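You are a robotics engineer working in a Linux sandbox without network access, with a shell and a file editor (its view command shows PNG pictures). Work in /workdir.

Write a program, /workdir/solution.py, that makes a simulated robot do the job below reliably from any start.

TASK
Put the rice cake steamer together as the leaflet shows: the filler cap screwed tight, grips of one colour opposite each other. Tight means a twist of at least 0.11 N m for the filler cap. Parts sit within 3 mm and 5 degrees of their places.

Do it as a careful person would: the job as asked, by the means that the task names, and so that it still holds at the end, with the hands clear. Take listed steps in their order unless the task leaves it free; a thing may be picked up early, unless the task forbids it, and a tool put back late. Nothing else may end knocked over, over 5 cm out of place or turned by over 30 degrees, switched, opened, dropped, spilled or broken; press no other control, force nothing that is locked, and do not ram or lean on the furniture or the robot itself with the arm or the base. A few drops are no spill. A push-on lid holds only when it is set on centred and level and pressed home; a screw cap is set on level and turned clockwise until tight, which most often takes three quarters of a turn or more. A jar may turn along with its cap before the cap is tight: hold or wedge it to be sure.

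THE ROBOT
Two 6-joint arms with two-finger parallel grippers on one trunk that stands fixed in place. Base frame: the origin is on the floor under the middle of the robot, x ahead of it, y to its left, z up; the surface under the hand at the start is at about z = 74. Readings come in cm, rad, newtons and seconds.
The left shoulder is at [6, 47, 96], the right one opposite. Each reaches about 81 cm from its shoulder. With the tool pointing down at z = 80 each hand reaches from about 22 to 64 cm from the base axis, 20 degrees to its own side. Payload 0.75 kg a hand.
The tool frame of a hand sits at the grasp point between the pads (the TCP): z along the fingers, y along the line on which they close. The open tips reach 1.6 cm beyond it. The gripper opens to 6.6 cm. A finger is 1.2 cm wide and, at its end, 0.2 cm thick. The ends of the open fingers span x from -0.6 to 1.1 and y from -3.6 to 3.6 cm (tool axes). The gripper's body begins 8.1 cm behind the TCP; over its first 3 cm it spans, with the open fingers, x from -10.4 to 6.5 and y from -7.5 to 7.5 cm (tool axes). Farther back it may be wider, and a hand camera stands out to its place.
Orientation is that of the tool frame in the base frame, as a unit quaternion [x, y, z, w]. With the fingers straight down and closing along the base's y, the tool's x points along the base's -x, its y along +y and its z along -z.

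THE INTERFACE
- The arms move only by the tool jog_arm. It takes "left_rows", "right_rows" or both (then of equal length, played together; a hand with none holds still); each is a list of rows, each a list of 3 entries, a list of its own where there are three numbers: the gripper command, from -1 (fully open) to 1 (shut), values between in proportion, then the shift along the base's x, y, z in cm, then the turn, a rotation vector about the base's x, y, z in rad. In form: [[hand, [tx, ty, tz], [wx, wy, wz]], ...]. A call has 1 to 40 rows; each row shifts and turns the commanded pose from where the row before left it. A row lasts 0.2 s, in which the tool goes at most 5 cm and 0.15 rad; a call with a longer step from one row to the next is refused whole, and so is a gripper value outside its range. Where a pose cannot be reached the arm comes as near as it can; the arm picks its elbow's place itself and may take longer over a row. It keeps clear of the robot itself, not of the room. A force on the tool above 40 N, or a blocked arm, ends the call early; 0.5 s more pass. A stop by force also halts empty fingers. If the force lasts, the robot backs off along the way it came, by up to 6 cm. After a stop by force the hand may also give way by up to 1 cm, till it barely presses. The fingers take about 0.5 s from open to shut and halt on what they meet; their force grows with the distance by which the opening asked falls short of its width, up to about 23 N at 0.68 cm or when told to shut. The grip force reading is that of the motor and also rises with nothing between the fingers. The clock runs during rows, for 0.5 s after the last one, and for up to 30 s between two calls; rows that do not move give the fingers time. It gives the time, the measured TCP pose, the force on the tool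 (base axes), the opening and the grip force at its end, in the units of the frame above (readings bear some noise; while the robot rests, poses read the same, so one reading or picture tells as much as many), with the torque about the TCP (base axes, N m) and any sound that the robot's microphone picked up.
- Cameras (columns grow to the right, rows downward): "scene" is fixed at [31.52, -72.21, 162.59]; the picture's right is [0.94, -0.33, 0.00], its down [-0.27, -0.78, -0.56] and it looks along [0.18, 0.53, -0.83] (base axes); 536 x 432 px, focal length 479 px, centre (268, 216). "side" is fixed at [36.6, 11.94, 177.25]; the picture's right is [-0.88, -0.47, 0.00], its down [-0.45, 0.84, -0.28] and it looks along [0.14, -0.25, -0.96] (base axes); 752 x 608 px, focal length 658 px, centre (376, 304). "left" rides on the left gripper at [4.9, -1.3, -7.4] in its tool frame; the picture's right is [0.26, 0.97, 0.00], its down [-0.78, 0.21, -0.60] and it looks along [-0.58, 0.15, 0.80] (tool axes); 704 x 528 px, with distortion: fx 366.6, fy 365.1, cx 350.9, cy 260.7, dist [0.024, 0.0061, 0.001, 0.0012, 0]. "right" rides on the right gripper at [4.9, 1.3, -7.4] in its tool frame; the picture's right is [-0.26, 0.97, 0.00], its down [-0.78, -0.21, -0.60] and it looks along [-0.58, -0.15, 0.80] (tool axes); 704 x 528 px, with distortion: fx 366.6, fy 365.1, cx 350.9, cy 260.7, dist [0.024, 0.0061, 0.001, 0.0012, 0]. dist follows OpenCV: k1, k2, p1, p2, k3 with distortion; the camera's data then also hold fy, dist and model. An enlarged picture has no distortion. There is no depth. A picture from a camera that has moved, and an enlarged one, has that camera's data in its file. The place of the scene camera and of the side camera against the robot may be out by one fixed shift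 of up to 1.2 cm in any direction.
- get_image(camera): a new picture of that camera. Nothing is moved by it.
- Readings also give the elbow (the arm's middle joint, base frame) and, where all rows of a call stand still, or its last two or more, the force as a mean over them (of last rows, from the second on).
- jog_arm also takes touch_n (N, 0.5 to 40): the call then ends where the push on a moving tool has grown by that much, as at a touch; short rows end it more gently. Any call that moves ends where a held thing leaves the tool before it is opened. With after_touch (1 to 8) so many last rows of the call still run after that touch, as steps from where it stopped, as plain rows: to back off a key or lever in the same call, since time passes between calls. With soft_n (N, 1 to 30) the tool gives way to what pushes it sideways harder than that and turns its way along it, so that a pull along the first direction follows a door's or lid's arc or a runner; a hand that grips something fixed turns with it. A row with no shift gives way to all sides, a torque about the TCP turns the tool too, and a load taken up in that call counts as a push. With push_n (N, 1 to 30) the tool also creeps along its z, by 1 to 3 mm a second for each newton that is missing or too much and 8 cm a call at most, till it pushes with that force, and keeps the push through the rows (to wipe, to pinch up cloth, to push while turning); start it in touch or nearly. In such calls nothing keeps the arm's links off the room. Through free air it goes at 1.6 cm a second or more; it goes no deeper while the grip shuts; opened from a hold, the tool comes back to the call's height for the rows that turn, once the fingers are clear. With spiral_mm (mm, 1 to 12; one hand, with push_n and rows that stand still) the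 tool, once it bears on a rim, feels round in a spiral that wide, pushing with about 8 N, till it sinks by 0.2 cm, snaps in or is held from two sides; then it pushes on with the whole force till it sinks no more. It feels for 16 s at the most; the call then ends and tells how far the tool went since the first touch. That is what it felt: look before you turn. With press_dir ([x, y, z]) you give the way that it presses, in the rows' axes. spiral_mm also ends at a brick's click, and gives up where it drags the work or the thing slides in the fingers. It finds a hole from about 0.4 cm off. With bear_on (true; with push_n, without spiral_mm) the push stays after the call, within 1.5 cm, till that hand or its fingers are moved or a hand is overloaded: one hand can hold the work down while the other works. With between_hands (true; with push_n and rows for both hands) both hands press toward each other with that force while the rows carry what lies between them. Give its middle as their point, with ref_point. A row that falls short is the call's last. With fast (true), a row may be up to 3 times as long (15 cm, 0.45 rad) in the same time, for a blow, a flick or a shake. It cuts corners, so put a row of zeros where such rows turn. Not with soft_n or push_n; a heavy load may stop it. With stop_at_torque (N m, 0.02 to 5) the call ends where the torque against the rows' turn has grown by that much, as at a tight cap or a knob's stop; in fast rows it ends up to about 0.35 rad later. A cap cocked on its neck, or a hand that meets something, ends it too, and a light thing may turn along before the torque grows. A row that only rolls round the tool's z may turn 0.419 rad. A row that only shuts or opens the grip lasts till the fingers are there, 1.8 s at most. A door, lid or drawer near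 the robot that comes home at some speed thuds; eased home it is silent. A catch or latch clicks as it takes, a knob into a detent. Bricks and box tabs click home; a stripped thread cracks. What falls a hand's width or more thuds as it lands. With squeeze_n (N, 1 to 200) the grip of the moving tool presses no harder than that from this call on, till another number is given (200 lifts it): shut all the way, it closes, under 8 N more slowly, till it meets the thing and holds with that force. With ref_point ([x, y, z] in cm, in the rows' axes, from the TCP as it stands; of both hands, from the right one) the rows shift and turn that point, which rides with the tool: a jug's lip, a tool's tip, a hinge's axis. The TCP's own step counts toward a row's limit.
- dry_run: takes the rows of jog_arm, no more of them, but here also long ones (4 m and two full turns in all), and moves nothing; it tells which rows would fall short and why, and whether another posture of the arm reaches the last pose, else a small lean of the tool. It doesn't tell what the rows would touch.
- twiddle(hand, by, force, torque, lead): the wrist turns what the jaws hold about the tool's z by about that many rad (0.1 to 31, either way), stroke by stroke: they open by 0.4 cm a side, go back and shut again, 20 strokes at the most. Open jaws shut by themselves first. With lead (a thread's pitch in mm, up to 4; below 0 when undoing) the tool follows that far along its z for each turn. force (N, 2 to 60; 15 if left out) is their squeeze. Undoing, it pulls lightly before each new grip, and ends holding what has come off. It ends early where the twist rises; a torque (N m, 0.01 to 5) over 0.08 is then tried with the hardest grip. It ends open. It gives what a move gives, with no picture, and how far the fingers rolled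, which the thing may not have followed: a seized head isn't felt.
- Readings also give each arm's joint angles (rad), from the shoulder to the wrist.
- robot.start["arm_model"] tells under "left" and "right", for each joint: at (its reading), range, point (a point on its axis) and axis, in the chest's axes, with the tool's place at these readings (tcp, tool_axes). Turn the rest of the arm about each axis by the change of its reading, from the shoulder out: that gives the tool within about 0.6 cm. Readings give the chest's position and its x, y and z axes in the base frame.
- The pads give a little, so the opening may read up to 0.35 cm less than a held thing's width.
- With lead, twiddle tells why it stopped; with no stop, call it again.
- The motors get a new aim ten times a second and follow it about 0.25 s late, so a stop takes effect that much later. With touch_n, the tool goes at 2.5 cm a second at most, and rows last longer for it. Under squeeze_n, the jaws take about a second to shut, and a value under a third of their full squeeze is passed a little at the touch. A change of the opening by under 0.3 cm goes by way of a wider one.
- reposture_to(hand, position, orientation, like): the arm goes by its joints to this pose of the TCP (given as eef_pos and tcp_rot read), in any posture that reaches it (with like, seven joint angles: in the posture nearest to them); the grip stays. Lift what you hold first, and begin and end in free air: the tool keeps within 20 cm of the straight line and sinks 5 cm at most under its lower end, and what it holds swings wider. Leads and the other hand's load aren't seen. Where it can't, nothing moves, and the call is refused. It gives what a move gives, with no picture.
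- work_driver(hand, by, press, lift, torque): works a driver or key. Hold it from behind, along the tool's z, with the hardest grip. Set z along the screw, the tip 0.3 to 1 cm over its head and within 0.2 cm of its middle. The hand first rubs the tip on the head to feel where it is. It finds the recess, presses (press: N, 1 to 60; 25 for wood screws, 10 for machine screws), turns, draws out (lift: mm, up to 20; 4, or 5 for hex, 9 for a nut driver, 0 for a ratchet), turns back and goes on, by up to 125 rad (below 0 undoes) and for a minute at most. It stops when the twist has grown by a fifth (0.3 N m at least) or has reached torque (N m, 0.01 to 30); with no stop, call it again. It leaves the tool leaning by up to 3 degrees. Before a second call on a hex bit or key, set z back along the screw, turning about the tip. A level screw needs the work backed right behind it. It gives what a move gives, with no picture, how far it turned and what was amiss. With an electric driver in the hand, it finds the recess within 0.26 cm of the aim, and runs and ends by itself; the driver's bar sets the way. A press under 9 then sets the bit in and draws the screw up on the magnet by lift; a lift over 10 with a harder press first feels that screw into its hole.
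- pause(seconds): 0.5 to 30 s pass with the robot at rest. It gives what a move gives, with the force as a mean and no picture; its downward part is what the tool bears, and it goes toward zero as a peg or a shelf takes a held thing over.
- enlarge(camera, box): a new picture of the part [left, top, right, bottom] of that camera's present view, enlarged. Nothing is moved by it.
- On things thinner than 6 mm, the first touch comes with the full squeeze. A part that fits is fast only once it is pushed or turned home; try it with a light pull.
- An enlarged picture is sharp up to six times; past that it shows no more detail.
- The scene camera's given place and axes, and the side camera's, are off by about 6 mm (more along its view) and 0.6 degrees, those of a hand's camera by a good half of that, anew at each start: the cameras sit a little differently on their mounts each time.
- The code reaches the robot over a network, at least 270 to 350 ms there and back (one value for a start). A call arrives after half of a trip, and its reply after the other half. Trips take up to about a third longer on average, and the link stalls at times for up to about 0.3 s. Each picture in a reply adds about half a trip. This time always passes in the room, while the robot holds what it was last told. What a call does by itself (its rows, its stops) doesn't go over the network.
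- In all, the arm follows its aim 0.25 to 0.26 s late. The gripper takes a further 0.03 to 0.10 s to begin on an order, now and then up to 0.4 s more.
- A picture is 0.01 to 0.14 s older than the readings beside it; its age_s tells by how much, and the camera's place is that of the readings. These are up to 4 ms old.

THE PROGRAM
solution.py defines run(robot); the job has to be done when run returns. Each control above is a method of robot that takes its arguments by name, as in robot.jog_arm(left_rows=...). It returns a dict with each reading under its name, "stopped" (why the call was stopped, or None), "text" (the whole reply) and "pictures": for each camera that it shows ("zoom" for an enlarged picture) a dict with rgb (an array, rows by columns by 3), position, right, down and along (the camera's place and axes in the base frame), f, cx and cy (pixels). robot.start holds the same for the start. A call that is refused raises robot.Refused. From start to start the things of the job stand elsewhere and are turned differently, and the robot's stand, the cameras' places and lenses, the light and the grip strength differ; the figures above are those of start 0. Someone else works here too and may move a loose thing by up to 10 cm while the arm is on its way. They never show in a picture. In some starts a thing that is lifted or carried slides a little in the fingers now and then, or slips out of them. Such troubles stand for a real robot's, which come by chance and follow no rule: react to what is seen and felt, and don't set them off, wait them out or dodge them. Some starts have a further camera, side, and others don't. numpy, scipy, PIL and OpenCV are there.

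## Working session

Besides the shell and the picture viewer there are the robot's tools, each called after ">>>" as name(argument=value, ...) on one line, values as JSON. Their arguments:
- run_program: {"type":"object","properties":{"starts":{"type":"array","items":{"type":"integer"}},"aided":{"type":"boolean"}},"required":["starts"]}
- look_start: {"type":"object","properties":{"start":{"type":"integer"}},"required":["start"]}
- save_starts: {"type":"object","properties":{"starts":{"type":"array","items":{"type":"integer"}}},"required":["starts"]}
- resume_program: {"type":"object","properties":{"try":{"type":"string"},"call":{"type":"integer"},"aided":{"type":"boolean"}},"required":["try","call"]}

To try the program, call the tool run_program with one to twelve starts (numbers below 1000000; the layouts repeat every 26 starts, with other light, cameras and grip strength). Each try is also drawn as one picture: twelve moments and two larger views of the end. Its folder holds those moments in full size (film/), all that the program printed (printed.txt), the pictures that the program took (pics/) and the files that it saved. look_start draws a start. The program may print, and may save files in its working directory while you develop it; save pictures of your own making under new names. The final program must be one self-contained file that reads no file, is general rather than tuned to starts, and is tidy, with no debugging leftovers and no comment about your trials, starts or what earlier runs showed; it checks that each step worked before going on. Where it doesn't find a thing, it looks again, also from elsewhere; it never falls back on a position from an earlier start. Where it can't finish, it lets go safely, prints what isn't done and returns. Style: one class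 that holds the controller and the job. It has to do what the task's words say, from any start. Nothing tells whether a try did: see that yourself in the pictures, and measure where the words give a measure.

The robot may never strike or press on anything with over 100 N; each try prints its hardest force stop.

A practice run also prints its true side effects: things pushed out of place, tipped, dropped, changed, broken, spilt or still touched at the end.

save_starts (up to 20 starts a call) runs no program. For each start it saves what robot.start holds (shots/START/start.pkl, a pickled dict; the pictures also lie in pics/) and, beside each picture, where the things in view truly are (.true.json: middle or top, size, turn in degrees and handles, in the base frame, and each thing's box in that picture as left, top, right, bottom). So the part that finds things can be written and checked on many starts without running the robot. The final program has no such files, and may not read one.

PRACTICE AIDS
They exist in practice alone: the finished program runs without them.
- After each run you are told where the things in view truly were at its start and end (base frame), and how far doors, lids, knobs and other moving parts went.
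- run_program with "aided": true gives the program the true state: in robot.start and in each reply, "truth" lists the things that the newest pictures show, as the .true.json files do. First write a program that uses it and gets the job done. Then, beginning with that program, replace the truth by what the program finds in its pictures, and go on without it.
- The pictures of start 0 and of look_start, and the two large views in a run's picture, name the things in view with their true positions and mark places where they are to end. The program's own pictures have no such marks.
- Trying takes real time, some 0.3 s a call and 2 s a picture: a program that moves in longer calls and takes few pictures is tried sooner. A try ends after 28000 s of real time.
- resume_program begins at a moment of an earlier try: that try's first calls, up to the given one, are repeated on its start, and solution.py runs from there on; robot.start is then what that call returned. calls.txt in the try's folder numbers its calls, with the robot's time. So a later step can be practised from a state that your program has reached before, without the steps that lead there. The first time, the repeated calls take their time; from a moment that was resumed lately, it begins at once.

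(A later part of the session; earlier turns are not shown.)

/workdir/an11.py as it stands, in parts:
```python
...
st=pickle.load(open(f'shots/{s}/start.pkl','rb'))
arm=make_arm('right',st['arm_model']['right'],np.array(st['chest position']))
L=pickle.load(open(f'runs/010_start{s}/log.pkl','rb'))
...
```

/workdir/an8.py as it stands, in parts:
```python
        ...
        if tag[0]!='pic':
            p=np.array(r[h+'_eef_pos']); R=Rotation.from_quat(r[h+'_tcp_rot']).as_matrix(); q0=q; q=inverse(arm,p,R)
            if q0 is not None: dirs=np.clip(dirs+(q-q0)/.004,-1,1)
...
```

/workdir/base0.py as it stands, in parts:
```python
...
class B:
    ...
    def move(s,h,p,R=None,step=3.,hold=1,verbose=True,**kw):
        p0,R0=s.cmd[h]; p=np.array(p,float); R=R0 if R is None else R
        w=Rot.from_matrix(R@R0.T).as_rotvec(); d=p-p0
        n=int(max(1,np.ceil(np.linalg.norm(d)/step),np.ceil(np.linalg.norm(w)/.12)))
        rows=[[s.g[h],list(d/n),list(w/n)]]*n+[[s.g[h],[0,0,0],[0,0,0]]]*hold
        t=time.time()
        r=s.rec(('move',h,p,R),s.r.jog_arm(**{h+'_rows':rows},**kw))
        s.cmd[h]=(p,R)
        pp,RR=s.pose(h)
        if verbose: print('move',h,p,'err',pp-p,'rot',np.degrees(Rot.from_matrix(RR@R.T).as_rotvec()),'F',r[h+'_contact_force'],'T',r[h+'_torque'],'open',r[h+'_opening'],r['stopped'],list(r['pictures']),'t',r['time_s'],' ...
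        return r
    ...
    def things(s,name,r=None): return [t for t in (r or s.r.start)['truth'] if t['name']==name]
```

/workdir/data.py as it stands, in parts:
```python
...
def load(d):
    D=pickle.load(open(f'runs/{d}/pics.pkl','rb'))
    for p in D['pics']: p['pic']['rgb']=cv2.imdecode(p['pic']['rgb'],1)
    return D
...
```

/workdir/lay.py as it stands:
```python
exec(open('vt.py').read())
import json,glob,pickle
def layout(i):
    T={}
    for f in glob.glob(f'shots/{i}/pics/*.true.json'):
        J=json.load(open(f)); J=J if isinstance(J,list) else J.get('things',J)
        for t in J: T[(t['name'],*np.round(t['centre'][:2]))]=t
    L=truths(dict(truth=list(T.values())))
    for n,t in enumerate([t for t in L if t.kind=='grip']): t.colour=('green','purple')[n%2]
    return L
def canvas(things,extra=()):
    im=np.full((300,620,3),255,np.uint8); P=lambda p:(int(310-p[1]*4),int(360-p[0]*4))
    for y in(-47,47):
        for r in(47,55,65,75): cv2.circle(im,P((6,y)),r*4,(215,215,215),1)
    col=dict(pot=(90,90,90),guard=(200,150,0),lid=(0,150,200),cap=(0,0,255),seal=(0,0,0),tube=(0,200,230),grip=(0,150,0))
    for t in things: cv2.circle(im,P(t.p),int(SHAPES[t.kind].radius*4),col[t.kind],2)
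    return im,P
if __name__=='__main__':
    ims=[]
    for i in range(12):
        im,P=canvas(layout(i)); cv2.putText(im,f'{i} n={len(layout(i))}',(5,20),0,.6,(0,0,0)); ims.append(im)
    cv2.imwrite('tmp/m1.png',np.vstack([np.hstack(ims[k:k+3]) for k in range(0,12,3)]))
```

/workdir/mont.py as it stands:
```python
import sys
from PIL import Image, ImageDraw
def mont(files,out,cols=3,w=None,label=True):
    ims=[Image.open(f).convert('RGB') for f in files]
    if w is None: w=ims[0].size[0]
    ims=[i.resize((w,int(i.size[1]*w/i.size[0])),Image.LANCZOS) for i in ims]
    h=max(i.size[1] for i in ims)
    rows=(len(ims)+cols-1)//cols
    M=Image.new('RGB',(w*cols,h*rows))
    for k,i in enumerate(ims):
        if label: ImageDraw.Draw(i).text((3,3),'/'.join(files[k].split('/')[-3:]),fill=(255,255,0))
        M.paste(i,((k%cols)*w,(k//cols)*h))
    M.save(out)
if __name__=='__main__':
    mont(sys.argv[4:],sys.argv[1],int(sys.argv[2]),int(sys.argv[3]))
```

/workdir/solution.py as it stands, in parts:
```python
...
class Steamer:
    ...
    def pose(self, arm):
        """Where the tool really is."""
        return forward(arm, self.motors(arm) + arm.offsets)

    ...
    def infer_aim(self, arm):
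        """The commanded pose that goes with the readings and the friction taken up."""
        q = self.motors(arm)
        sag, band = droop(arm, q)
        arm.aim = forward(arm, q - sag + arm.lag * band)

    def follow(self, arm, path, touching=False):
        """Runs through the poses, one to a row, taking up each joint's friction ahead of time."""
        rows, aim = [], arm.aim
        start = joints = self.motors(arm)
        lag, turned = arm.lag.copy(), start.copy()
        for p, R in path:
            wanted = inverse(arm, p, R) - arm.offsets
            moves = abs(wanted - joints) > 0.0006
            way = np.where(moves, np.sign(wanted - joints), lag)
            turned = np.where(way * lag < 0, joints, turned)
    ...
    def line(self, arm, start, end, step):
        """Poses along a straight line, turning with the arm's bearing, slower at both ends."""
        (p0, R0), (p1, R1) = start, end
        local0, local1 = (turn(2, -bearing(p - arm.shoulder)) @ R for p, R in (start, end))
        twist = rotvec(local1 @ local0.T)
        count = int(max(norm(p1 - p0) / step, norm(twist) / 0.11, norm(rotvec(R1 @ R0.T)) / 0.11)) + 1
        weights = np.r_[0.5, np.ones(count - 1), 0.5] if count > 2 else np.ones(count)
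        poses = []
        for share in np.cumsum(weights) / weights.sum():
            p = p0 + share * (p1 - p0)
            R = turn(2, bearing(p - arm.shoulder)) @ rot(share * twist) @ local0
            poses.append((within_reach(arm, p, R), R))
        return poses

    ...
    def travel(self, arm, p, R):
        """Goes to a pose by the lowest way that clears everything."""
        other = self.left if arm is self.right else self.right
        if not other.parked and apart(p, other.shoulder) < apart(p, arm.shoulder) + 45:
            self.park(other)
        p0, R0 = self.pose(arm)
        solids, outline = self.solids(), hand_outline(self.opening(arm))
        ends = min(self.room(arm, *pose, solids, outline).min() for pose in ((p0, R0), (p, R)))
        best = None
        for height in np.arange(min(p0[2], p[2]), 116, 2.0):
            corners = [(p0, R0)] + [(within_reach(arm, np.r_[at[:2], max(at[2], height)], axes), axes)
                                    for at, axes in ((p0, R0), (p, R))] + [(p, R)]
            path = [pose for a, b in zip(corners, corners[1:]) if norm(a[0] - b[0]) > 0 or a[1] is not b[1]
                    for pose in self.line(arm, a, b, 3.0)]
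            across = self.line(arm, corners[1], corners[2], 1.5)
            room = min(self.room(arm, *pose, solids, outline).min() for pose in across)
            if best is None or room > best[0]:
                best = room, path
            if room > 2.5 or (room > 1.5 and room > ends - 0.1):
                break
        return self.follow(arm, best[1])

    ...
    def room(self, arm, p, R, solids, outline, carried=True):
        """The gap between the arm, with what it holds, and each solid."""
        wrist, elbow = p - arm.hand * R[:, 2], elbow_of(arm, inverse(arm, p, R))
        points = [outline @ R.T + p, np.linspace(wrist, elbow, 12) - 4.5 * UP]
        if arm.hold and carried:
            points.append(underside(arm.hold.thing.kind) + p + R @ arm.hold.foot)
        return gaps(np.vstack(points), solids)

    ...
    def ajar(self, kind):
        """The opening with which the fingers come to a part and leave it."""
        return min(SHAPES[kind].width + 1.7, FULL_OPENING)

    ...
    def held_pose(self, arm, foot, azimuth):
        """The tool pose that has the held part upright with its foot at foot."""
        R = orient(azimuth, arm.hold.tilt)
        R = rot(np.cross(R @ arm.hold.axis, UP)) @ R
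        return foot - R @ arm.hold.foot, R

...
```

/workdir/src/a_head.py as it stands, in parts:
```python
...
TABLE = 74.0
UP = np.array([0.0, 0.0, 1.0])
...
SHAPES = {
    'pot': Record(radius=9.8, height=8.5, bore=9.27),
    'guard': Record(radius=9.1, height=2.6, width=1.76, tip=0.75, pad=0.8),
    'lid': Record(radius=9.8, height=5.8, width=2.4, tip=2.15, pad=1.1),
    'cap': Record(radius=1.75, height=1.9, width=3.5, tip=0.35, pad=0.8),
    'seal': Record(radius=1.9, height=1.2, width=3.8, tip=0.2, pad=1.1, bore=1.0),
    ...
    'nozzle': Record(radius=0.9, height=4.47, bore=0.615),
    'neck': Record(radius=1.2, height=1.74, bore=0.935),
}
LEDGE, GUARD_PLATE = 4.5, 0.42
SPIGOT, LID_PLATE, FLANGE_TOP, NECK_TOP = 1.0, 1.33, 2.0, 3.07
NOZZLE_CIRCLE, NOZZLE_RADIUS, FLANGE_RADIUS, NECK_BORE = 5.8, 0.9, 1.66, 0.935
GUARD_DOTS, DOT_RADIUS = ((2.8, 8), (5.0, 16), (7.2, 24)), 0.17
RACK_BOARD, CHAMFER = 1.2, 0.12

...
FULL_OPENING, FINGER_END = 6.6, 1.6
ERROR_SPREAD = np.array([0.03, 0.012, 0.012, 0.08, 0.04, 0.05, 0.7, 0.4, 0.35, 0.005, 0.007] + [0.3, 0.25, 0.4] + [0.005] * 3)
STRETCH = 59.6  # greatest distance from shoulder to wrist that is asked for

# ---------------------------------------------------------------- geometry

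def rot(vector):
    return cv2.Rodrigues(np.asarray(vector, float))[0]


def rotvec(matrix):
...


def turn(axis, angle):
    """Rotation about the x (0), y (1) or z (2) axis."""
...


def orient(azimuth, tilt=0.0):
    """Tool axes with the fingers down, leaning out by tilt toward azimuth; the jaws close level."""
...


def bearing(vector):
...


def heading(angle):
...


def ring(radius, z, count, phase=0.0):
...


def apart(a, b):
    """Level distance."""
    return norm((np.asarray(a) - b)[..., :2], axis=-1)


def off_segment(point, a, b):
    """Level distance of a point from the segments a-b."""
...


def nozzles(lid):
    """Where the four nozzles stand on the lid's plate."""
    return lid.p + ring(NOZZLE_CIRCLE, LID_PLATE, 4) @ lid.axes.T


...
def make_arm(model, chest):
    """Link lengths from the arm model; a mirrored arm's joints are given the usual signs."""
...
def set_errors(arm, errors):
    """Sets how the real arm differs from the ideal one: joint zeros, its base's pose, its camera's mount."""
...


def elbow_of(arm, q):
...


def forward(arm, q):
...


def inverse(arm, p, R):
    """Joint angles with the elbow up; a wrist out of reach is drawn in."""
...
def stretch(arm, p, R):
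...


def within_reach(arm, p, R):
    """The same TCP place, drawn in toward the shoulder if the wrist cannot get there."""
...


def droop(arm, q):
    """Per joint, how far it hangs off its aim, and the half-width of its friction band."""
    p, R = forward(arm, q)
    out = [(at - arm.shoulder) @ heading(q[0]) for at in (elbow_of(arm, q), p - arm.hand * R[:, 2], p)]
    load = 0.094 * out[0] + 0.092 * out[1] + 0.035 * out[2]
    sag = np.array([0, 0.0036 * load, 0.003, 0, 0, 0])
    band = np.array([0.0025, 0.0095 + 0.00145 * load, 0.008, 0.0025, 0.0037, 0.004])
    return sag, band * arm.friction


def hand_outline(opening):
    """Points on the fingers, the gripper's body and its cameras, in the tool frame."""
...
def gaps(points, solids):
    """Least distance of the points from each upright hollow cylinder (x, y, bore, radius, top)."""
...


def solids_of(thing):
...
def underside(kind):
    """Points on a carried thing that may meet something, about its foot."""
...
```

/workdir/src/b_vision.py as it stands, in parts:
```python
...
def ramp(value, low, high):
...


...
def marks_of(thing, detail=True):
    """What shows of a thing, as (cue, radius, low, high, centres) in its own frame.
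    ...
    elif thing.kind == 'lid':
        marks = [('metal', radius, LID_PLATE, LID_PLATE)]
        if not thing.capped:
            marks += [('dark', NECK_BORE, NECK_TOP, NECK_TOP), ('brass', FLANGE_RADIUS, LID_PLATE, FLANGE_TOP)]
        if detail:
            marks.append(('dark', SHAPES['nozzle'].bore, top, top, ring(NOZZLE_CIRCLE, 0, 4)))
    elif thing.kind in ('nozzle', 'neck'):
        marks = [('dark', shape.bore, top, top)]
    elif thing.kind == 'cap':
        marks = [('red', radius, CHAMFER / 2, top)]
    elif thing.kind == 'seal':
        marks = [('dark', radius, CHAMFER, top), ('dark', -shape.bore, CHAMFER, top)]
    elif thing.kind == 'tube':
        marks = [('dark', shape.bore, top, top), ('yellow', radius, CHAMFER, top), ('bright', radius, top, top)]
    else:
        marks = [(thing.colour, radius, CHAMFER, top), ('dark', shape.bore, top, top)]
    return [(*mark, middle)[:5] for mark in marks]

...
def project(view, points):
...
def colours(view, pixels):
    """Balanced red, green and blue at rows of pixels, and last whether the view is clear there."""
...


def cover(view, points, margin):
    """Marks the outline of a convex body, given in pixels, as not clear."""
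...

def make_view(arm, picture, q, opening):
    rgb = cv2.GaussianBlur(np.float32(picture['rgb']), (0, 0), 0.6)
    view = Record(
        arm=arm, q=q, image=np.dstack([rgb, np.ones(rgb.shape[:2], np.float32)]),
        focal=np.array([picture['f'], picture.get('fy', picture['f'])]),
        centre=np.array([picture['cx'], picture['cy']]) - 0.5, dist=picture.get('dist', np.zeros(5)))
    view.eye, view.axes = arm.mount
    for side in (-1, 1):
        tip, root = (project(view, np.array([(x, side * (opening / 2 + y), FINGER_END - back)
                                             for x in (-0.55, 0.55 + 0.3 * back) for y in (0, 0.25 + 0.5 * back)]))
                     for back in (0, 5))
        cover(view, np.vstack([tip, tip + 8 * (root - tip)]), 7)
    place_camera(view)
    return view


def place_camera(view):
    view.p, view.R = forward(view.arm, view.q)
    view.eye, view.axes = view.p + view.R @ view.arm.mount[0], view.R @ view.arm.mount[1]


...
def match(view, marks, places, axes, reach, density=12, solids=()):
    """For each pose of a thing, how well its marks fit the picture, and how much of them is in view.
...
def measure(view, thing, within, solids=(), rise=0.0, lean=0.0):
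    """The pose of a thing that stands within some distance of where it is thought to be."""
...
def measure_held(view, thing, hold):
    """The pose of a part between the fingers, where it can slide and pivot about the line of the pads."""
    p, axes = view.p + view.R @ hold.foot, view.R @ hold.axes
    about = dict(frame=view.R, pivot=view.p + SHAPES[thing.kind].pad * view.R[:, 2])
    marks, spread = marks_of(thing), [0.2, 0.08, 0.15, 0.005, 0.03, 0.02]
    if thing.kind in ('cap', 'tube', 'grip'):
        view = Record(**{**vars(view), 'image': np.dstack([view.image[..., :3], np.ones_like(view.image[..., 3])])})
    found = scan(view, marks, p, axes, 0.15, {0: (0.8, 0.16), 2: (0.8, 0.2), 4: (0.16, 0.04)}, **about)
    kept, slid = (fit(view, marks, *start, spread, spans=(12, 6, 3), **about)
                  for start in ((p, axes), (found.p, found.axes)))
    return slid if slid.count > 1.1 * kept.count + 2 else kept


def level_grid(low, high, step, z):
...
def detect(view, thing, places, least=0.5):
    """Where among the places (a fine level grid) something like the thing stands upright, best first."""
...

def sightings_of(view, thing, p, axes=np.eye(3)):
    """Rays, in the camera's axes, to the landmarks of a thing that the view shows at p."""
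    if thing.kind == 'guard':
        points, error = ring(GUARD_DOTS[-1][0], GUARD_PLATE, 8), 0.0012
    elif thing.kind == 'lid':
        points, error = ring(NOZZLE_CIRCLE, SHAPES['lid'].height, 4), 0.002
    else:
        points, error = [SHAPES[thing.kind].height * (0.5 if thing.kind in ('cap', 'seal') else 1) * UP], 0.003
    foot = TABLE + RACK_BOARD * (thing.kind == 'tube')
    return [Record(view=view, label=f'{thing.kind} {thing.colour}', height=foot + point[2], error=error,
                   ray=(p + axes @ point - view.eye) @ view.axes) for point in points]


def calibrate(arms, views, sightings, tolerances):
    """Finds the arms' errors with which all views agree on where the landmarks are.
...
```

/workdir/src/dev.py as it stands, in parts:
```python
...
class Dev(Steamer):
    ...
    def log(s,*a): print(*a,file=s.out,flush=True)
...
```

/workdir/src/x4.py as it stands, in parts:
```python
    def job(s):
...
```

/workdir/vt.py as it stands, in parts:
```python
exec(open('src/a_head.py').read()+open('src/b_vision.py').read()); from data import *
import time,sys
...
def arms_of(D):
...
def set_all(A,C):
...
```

View /workdir/tmp/m1.png

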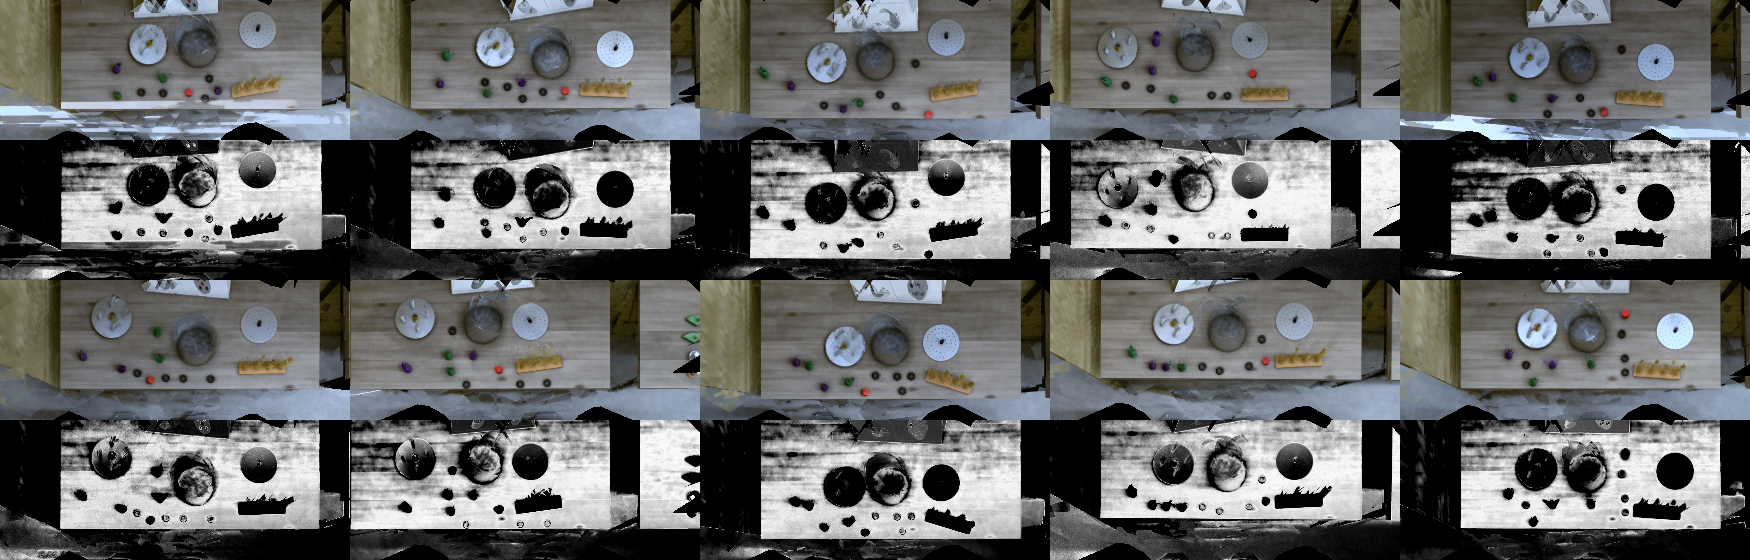

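>>> save_starts(starts=[13,14,15,16,17,18,19,20,21,22,23,24,25])

```text
shots/13: start.pkl, pics/000_scene.true.json, pics/000_right.true.json, pics/000_left.true.json, pics/000_side.true.json
shots/14: start.pkl, pics/000_scene.true.json, pics/000_right.true.json, pics/000_left.true.json, pics/000_side.true.json
shots/15: start.pkl, pics/000_scene.true.json, pics/000_right.true.json, pics/000_left.true.json, pics/000_side.true.json
shots/16: start.pkl, pics/000_scene.true.json, pics/000_right.true.json, pics/000_left.true.json, pics/000_side.true.json
shots/17: start.pkl, pics/000_scene.true.json, pics/000_right.true.json, pics/000_left.true.json, pics/000_side.true.json
shots/18: start.pkl, pics/000_scene.true.json, pics/000_right.true.json, pics/000_left.true.json, pics/000_side.true.json
shots/19: start.pkl, pics/000_scene.true.json, pics/000_right.true.json, pics/000_left.true.json, pics/000_side.true.json
shots/20: start.pkl, pics/000_scene.true.json, pics/000_right.true.json, pics/000_left.true.json, pics/000_side.true.json
shots/21: start.pkl, pics/000_scene.true.json, pics/000_right.true.json, pics/000_left.true.json, pics/000_side.true.json
shots/22: start.pkl, pics/000_scene.true.json, pics/000_right.true.json, pics/000_left.true.json, pics/000_side.true.json
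shots/23: start.pkl, pics/000_scene.true.json, pics/000_right.true.json, pics/000_left.true.json, pics/000_side.true.json
shots/24: start.pkl, pics/000_scene.true.json, pics/000_right.true.json, pics/000_left.true.json, pics/000_side.true.json
shots/25: start.pkl, pics/000_scene.true.json, pics/000_right.true.json, pics/000_left.true.json, pics/000_side.true.json
```

```bash
cd /workdir; cat > lay2.py <<'E'
exec(open('lay.py').read().replace("__name__=='__main__'","0"))
ims=[]
for i in range(12,26):
    im,P=canvas(layout(i)); cv2.putText(im,f'{i} n={len(layout(i))}',(5,20),0,.6,(0,0,0)); ims.append(im)
ims.append(ims[0]*0)
cv2.imwrite('tmp/m1.png',np.vstack([np.hstack(ims[k:k+3]) for k in range(0,15,3)]))
SR,SL=np.array([6,-47,0]),np.array([6,47,0])
for i in range(26):
    L=layout(i); f=lambda k:[t for t in L if t.kind==k]; r=lambda t:min(apart(t.p,SR),apart(t.p,SL))
    print(i,'potR %.0f L %.0f'%(apart(f('pot')[0].p,SR),apart(f('pot')[0].p,SL)),'guardR %.0f L %.0f'%(apart(f('guard')[0].p,SR),apart(f('guard')[0].p,SL)),'lid %.0f'%r(f('lid')[0]),'small %.0f'%max(r(t) for t in L if t.kind in('seal','grip','cap')),'tubes %.0f'%max(apart(t.p,SR) for t in f('tube')),end=' | ' if i%2==0 else '\n')
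E
python lay2.py
```

```text
0 potR 66 L 89 guardR 69 L 117 lid 73 small 64 tubes 42 | 1 potR 60 L 86 guardR 60 L 116 lid 72 small 61 tubes 40
2 potR 66 L 76 guardR 65 L 111 lid 60 small 57 tubes 40 | 3 potR 70 L 71 guardR 51 L 94 lid 60 small 66 tubes 38
4 potR 79 L 69 guardR 69 L 92 lid 59 small 65 tubes 46 | 5 potR 64 L 76 guardR 53 L 108 lid 63 small 62 tubes 39
6 potR 69 L 71 guardR 55 L 93 lid 60 small 57 tubes 38 | 7 potR 58 L 82 guardR 62 L 114 lid 68 small 73 tubes 42
8 potR 86 L 70 guardR 73 L 85 lid 64 small 61 tubes 58 | 9 potR 70 L 74 guardR 56 L 95 lid 59 small 60 tubes 42
10 potR 60 L 80 guardR 53 L 102 lid 64 small 54 tubes 38 | 11 potR 69 L 80 guardR 64 L 109 lid 67 small 59 tubes 45
12 potR 66 L 83 guardR 59 L 120 lid 69 small 68 tubes 40 | 13 potR 76 L 70 guardR 64 L 94 lid 60 small 68 tubes 46
14 potR 63 L 92 guardR 70 L 121 lid 70 small 59 tubes 41 | 15 potR 74 L 69 guardR 62 L 107 lid 63 small 56 tubes 41
16 potR 87 L 66 guardR 72 L 80 lid 63 small 57 tubes 56 | 17 potR 77 L 70 guardR 63 L 106 lid 58 small 69 tubes 45
18 potR 86 L 60 guardR 70 L 89 lid 50 small 65 tubes 57 | 19 potR 68 L 86 guardR 55 L 105 lid 70 small 60 tubes 40
20 potR 65 L 83 guardR 53 L 110 lid 71 small 62 tubes 35 | 21 potR 75 L 68 guardR 68 L 92 lid 60 small 73 tubes 55
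22 potR 66 L 85 guardR 62 L 104 lid 72 small 60 tubes 41 | 23 potR 69 L 90 guardR 64 L 112 lid 70 small 73 tubes 45
24 potR 67 L 71 guardR 54 L 91 lid 57 small 64 tubes 37 | 25 potR 63 L 83 guardR 57 L 108 lid 63 small 60 tubes 42
```

View /workdir/tmp/m1.png

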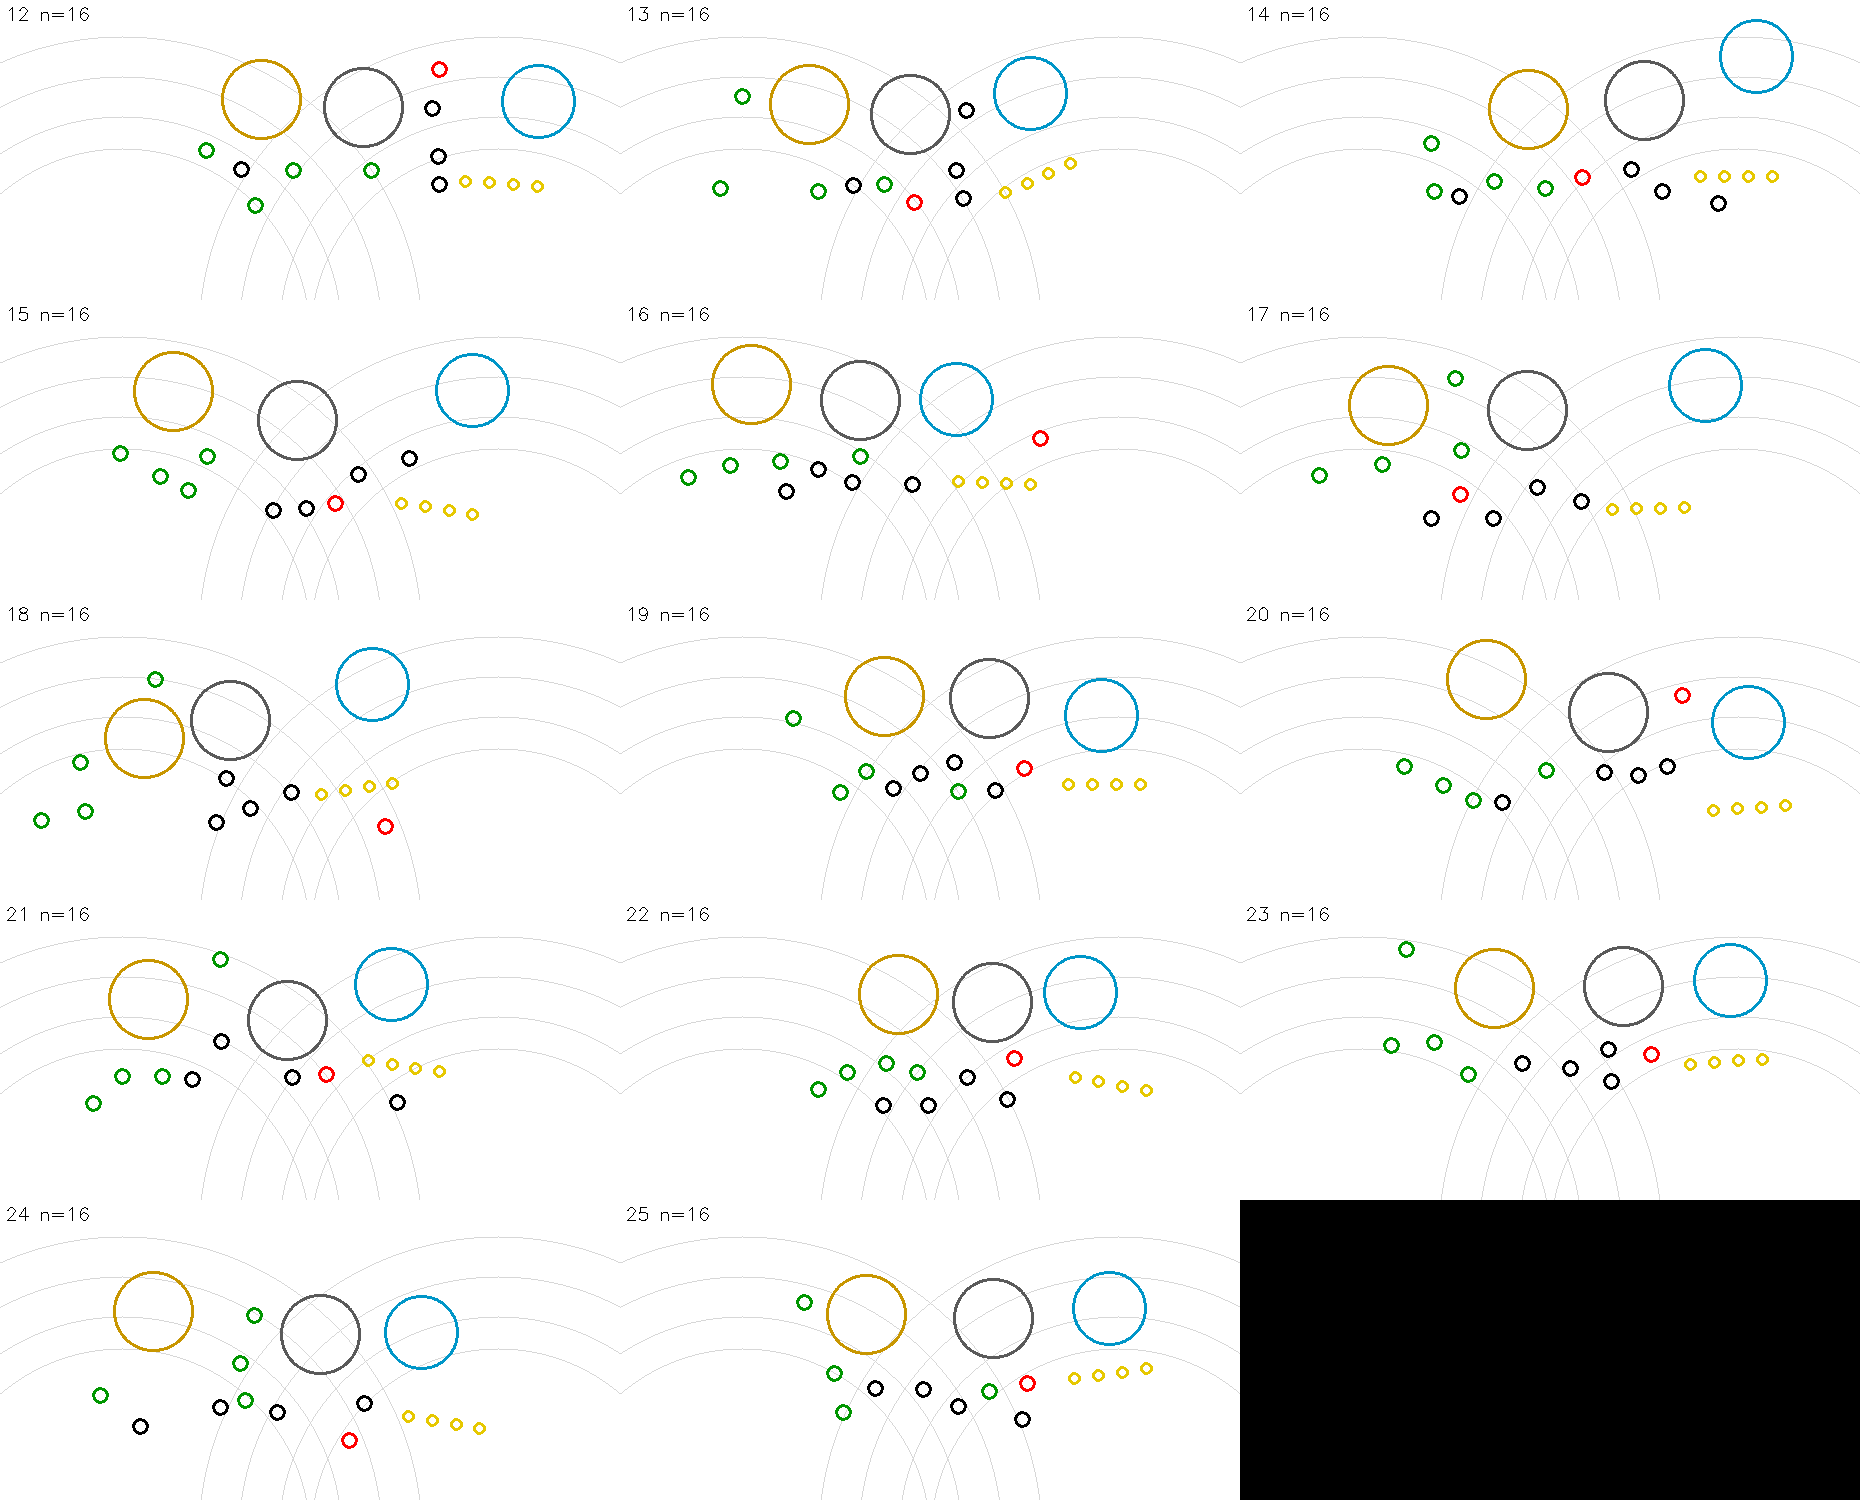

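```bash
cd /workdir; df -h . | tail -1; du -sh runs; python mont.py tmp/m1.png 4 480 shots/{14,20,19,12,23,18,21,16}/pics/000_scene.png; ls runs/011_start26/pics | head -8; cat runs/011_start26/pics/$(ls runs/011_start26/pics | grep json | head -1)
```

```text
/dev/vda        252G  3.0G   79G   4% /
1.3G	runs
000_left.json
000_left.png
000_right.json
000_right.png
000_scene.json
000_scene.png
000_side.json
000_side.png
{"position": [29.46, 7.32, 104.86], "right": [-0.2534, 0.9673, 0.0126], "down": [0.7798, 0.1966, 0.5944], "along": [0.5724, 0.1605, -0.8041], "f": 366.6, "cx": 350.9, "cy": 260.7, "fy": 365.1, "dist": [0.024, 0.0061, 0.001, 0.0012, 0], "model": "radial", "age_s": 0.054}
```

View /workdir/tmp/m1.png

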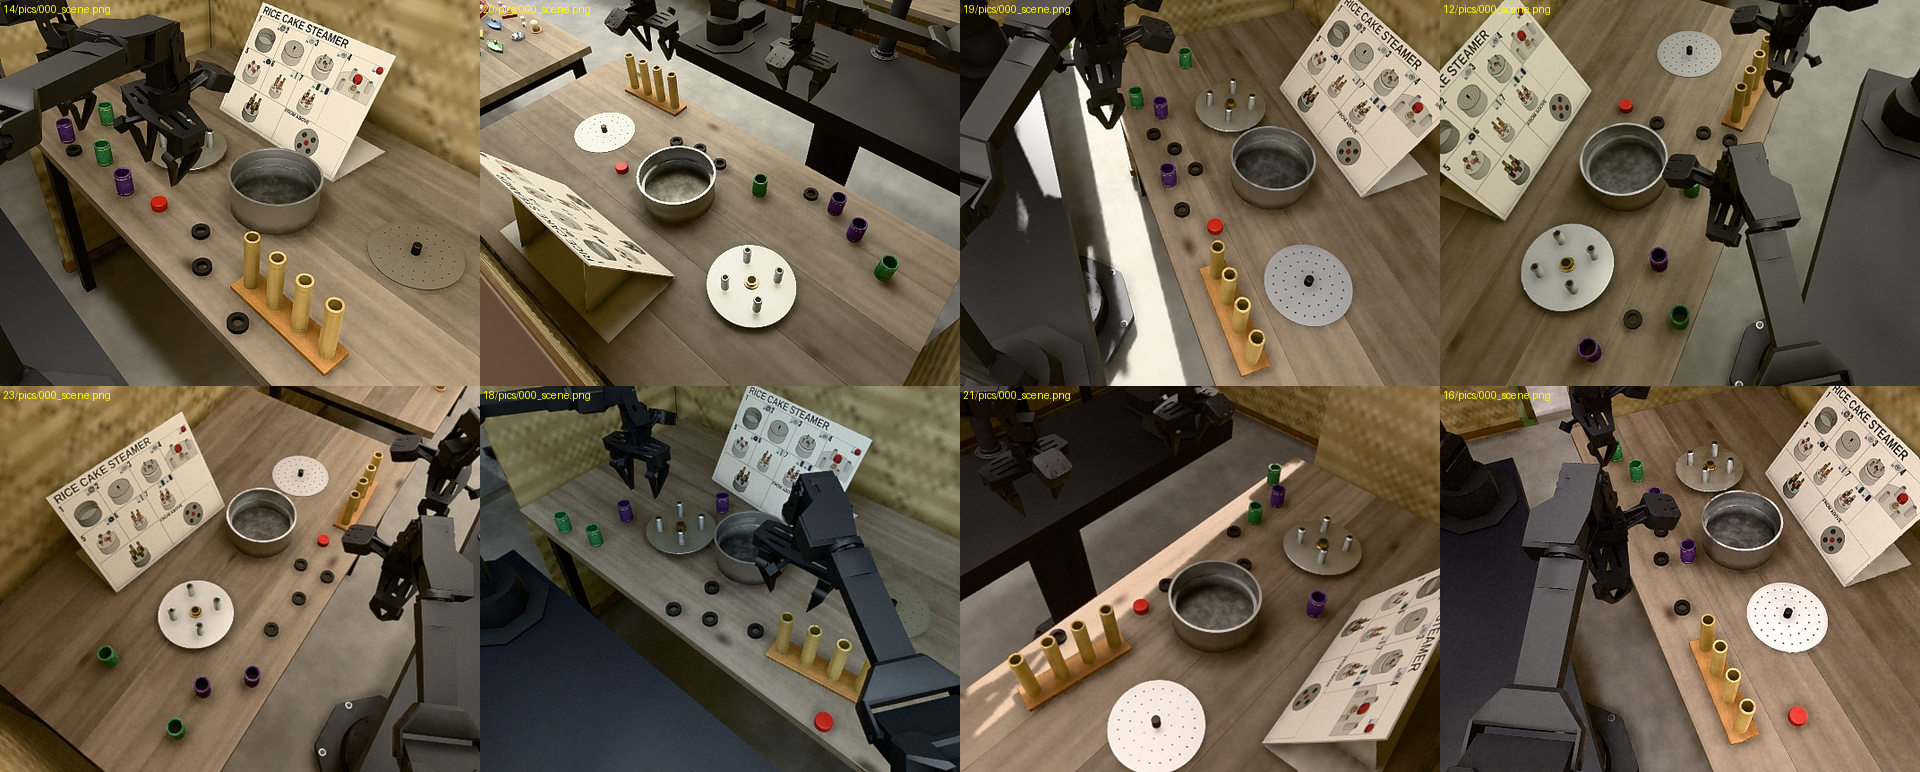

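```bash
cd /workdir; cat > v20.py <<'E'
exec(open('vt.py').read())
import pickle
C3=pickle.load(open('tmp/cal3.pkl','rb'))
for d in SUR[:6]:
    D=load(d); A=arms_of(D); set_all(A,C3[d]); S=D['pics']
    V=[make_view(A[p['hand']],p['pic'],p['q'],6.6) for p in S]; T,M=pickle.load(open(f'tmp/meas_{d}.pkl','rb')); G=[]
    for i,j,m,pc,ac in M:
        if m.share<.65 or m.seen<.7 or m.score<.4 or T[j].kind=='pot': continue
        v=V[i]; p=v.eye+v.axes@pc; ax=v.axes@ac
        g=sightings_of(v,T[j],p,ax); tr=np.array([s.ray@v.axes.T+v.eye for s in sightings_of(v,T[j],T[j].p,T[j].axes)])
        for s in g: s.true=tr[apart(tr-T[j].p,s.ray@v.axes.T+v.eye-p).argmin()]; s.j=j
        G+=g
    m0=calibrate(list(A.values()),V,G,(.3,.15,.08)); dq=[]
    for v,p in zip(V,S):
        pic=p['pic']; X=Rotation.from_matrix(np.array([pic[k] for k in('right','down','along')]).T).as_matrix(); mo=v.arm.ideal.mount; R=X@mo[1].T
        q=inverse(v.arm.ideal,pic['position']-R@mo[0],R); dq.append(q-v.q); v.q=q
    m1=calibrate(list(A.values()),V,G,(.3,.15,.08)); dq=np.array(dq)[15:]
    print(d,'%.4f %.4f'%(m0,m1),1e3*dq.mean(0),1e3*dq.std(0))
E
python v20.py
```

```text
011_start26 0.0738 0.0408 [ 0.41  0.6  -0.76 -1.36  0.88  1.  ] [0.56 2.01 3.52 1.4  1.89 1.08]
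011_start27 0.0637 0.0382 [ 0.49 -0.54  0.97 -0.61 -0.36 -0.78] [1.15 0.94 1.68 0.76 1.5  1.33]
011_start28 0.0507 0.0301 [ 0.16 -0.08  0.25 -0.34 -0.36 -0.64] [0.81 2.16 3.82 1.33 2.04 1.79]
011_start30 0.0496 0.0383 [ 0.08 -0.53  0.58 -0.67  0.69 -0.3 ] [0.6  3.27 5.69 0.75 3.14 0.94]
011_start31 0.0574 0.0249 [ 0.68 -1.25  0.69  0.06  0.19  0.31] [0.94 2.98 4.94 1.02 2.79 1.54]
011_start33 0.0695 0.0276 [-0.94 -0.39 -0.39  1.77  1.46 -1.27] [1.68 1.24 1.81 0.72 2.15 2.16]
```

```bash
cd /workdir; cp -r src src_old3; python - <<'E'
s=open('src/b_vision.py').read()
a=s.index('def make_view'); b=s.index('def place_camera')
s=s[:a]+'''def camera_of(picture):
    axes = np.array([picture[key] for key in ('right', 'down', 'along')]).T
    return np.array(picture['position']), Rotation.from_matrix(axes).as_matrix()


def make_view(arm, picture, opening):
    """A hand camera's picture with the fingers masked, and the motor angles at which it was taken."""
    rgb = cv2.GaussianBlur(np.float32(picture['rgb']), (0, 0), 0.6)
    eye, axes = camera_of(picture)
    R = axes @ arm.ideal.mount[1].T
    view = Record(
        arm=arm, q=inverse(arm.ideal, eye - R @ arm.ideal.mount[0], R),
        image=np.dstack([rgb, np.ones(rgb.shape[:2], np.float32)]),
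        focal=np.array([picture['f'], picture.get('fy', picture['f'])]),
        centre=np.array([picture['cx'], picture['cy']]) - 0.5, dist=picture.get('dist', np.zeros(5)))
    view.eye, view.axes = arm.mount
    for side in (-1, 1):
        tip, root = (project(view, np.array([(x, side * (opening / 2 + y), FINGER_END - back)
                                             for x in (-0.55, 0.55 + 0.3 * back) for y in (0, 0.25 + 0.5 * back)]))
                     for back in (0, 5))
        cover(view, np.vstack([tip, tip + 8 * (root - tip)]), 7)
    place_camera(view)
    return view


def altered(record, **changes):
    return Record(**{**vars(record), **changes})


'''+s[b:]
s=s.replace("view = Record(**{**vars(view), 'image': np.dstack([view.image[..., :3], np.ones_like(view.image[..., 3])])})","view = altered(view, image=np.dstack([view.image[..., :3], np.ones_like(view.image[..., 3])]))")
s=s.replace('''    elif thing.kind == 'cap':
''','''    elif thing.kind == 'mouth':
        marks = [('dark', shape.bore, top, top), ('yellow', radius, top - 1, top)]
    elif thing.kind == 'cap':
''')
s=s.replace('''def sightings_of(''','''def find(views, thing, places, count, solids):
    """The places, at most so many, where all views together show such a thing clear of the solids."""
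    radius = SHAPES[thing.kind].radius
    places = np.array([f.p for view in views for f in detect(view, thing, places[apart(places, view.eye) < 62], 0.4)])
    if not len(places):
        return []
    total, weights = np.zeros((2, len(places)))
    for view in views:
        score, seen = match(view, marks_of(thing, False), places, np.eye(3), 0.3, solids=solids)
        weight = ramp(seen, 0.3, 0.9) * np.minimum(30 / norm(places - view.eye, axis=1), 1) ** 2
        total, weights = total + score * weight, weights + weight
    score, found = total / (weights + 0.15), []
    score[(apart(places[:, None], solids[:, :2]) - solids[:, 3]).min(1) < radius - 0.6] = 0
    while score.max() > 0.38 and len(found) < count:
        found.append(places[score.argmax()])
        score[apart(places, found[-1]) < 1.7 * radius] = 0
    return found


def white_balance(views):
    """The gains that make the table grey."""
    places = level_grid((42, -45), (72, 45), 1.0, TABLE)[None]
    found = np.vstack([cv2.remap(view.image, np.float32(project(view, places)), None, cv2.INTER_LINEAR)[0]
                       for view in views])
    found = np.log(found[found[:, 3] > 0.99, :3] + 1)
    return np.exp(np.median(found.mean(1, keepdims=True) - found, 0))


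def table_edge(views, start, outward, along):
    """How far the table's colour goes on from a line (start + along) in the direction outward."""
    steps = np.arange(0, 60, 0.5)
    places = start + steps[:, None, None] * outward + along
    found = np.hstack([colours(view, project(view, places)) * (apart(places, view.eye) < 55)[..., None]
                       for view in views])
    logs = np.log(found[..., :3] + 8)
    grey = norm(logs - logs.mean(-1, keepdims=True), axis=-1) < 0.07
    clear = found[..., 3] > 0.99
    ended = (grey & clear).sum(1) <= 0.35 * clear.sum(1)
    return steps[np.argmax(np.r_[ended[:-2] & ended[1:-1], True])]


def sightings_of(''')
s=s.replace("    return norm((np.asarray(a) - b)[..., :2], axis=-1)","X")
open('src/b_vision.py','w').write(s)
s=open('src/a_head.py').read()
s=s.replace("    return norm((np.asarray(a) - b)[..., :2], axis=-1)","    return norm(a[..., :2] - b[..., :2], axis=-1)")
s=s.replace("""    'neck': Record(radius=1.2, height=1.74, bore=0.935),
""","""    'neck': Record(radius=1.2, height=1.74, bore=0.935),
    'mouth': Record(radius=1.4, height=12.0, bore=1.0),
""")
s=s.replace("    return sag, band * arm.friction","    return sag, band")
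s=s.replace("LEDGE, GUARD_PLATE = 4.5, 0.42","LEDGE, GUARD_PLATE = 4.6, 0.42")
s=s.replace("""

# ---------------------------------------------------------------- geometry""","""
# kind, colour, how many
PARTS = (('cap', None, 1), ('grip', 'green', 2), ('grip', 'purple', 2), ('tube', None, 4),
         ('pot', None, 1), ('lid', None, 1), ('guard', None, 1), ('seal', None, 4))
# Tool poses to survey from: reach, height, and in degrees the bearing toward the middle, swing and tilt.
SURVEY = ((30, 113, 60, 0, -8), (30, 113, 40, 0, -8), (30, 113, 20, 0, -8), (30, 113, 8, -20, -8),
          (30, 113, -24, 0, -8), (45, 104, -12, -25, -10), (45, 104, 7, -30, -10), (48, 102, 10, 35, 0),
          (42, 108, 22, -30, 12), (48, 102, 36, 30, -12), (46, 104, 52, -20, 5))
# Tool poses about a disc to calibrate from: how far short of it, height, swing and tilt.
CLOSE_UPS = ((12, 98, 0, 0), (10, 96, 1.0, 0), (10, 96, -1.0, 0), (7, 92, 0, 0.5), (8, 92, 0.5, 0.25), (8, 92, -0.5, 0.25))
TIGHT_TWIST, CAP_PUSH = 0.16, 8.0


# ---------------------------------------------------------------- geometry""",1)
open('src/a_head.py','w').write(s)
E
cat > src/c_ctrl.py <<'E'


class Steamer:
    """The controller and the job. The right hand assembles; the left one hands things over.

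    A step that does not work raises RuntimeError; the job then goes on from what is seen.
    """

    def __init__(self, robot):
        self.robot = robot
        self.state = robot.start
        self.things, self.seats, self.route = [], [], []
        self.fixtures = [(0.0, 0.0, -9, 1.0, 0.0)]
        self.left, self.right = self.arms = [self.set_up_arm(name) for name in ('left', 'right')]

    def set_up_arm(self, name):
        ideal = make_arm(self.state['arm_model'][name], np.array(self.state['chest position']))
        p, R = self.reading(name)
        eye, axes = camera_of(self.state['pictures'][name])
        ideal.mount = R.T @ (eye - p), R.T @ axes
        arm = altered(ideal, name=name, ideal=ideal, q=inverse(ideal, p, R), lag=np.zeros(6), grip=-1.0,
                      hold=None, parked=False, balance=np.ones(3))
        set_errors(arm, 0 * ERROR_SPREAD)
        self.infer_aim(arm)
        return arm

    # ------------------------------------------------------------ moving

    def reading(self, name):
        return np.array(self.state[name + '_eef_pos']), Rotation.from_quat(self.state[name + '_tcp_rot']).as_matrix()

    def pose(self, arm):
        """Where the tool really is."""
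        return forward(arm, arm.q)

    def opening(self, arm):
        return self.state[arm.name + '_opening']

    def infer_aim(self, arm):
        """The commanded pose that goes with the readings and the friction taken up."""
        sag, band = droop(arm.ideal, arm.q)
        arm.aim = forward(arm.ideal, arm.q - sag + arm.lag * band)

    def jog(self, arm, steps, **options):
        """Plays (shift, twist) steps. Only a stop that the options ask for is no setback."""
        rows = [[arm.grip, list(map(float, shift)), list(map(float, twist))] for shift, twist in steps]
        arm.parked = False
        for first in range(0, len(rows), 40):
            self.state = self.robot.jog_arm(**{arm.name + '_rows': rows[first:first + 40]}, **options)
            arm.q = inverse(arm.ideal, *self.reading(arm.name))
            if self.state['stopped'] or options:
                arm.lag = np.zeros(6)
                self.infer_aim(arm)
            if arm.hold and self.opening(arm) < SHAPES[arm.hold.thing.kind].width - 1.2:
                self.lose_hold(arm)
            if self.state['stopped'] and not options:
                raise RuntimeError(f"the {arm.name} arm was stopped: {self.state['stopped']}")

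    def follow(self, arm, path, touching=False):
        """Runs through the poses, one to a row, taking up each joint's friction ahead of time."""
        steps, aim, joints, lag, turned = [], arm.aim, arm.q, arm.lag, arm.q
        for p, R in path:
            wanted = inverse(arm, p, R)
            moves = abs(wanted - joints) > 0.0006
            way = np.where(moves, np.sign(wanted - joints), lag)
            turned = np.where(way * lag < 0, joints, turned)
            lag, joints = way, np.where(moves, wanted, joints)
            sag, band = droop(arm.ideal, joints)
            command = joints - sag + lag * band
            p, R = forward(arm.ideal, command)
            shift, twist = p - aim[0], rotvec(R @ aim[1].T)
            parts = int(max(norm(shift) / 4.9, norm(twist) / 0.147)) + 1
            steps += [(shift / parts, twist / parts)] * parts
            aim = p, R
        self.jog(arm, steps + [STILL])
        if touching:
            arm.aim, arm.lag = aim, lag
        else:
            travelled = (arm.q - turned) * lag > 0.004
            arm.lag = np.where(travelled, np.sign(lag), np.clip((command + sag - arm.q) / band, -1, 1))
            self.infer_aim(arm)

    def line(self, arm, start, end, step):
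        """Poses along a straight line, turning with the arm's bearing, slower at both ends."""
        (p0, R0), (p1, R1) = start, end
        swings = [bearing(turn(2, -bearing(p - arm.shoulder) - np.pi / 2) @ R[:, 1]) for p, R in (start, end)]
        lean0, lean1 = (turn(2, -bearing(p - arm.shoulder) - swing) @ R for (p, R), swing in zip((start, end), swings))
        twist = rotvec(lean1 @ lean0.T)
        angle = abs(swings[1] - swings[0]) + norm(twist)
        count = int(max(norm(p1 - p0) / step, angle / 0.11, norm(rotvec(R1 @ R0.T)) / 0.11)) + 1
        weights = np.r_[0.5, np.ones(count - 1), 0.5] if count > 2 else np.ones(count)
        poses = []
        for share in np.cumsum(weights) / weights.sum():
            p = p0 + share * (p1 - p0)
            R = turn(2, bearing(p - arm.shoulder) + np.interp(share, (0, 1), swings)) @ rot(share * twist) @ lean0
            poses.append((within_reach(arm, p, R), R))
        return poses

    def glide(self, arm, p, R, step=1.0, touching=False):
        self.follow(arm, self.line(arm, self.pose(arm), (p, R), step), touching)

    def rise(self, arm, by, step=1.0):
        p, R = self.pose(arm)
        self.glide(arm, p + by * UP, R, step)

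    def steer(self, arm, offset, goal, step=0.3, within=np.inf):
        """Lowers a point that rides with the tool onto goal, in steps corrected from the readings.

        Sinking all the while keeps the joints' friction on one side. False if something holds the tool up.
        """
        def miss():
            p, R = self.pose(arm)
            return axes @ (goal - p - R @ offset)

        radial = heading(bearing(goal - arm.shoulder))
        axes = np.array([radial, np.cross(UP, radial), UP])
        play = droop(arm.ideal, arm.q)[1][0] * apart(goal, arm.shoulder)
        gain, owed, spare, now = 0.8, 0.0, 3, miss()
        while now[2] < -0.08 or (spare and norm(now[:2]) > within):
            spare -= now[2] >= -0.08
            across = 0.8 * now[1] + (np.sign(now[1]) - arm.lag[0]) * 0.9 * play * (abs(now[1]) > 0.035)
            move = np.array([np.clip(gain * now[0], -0.4, 0.4), across, np.clip(now[2], -step, -0.03)])
            rows = int(-move[2] / 0.35) + 1
            self.jog(arm, [(move @ axes / rows, STILL[1])] * rows + [STILL])
            arm.aim = arm.aim[0] + move @ axes, arm.aim[1]
            before, now = now, miss()
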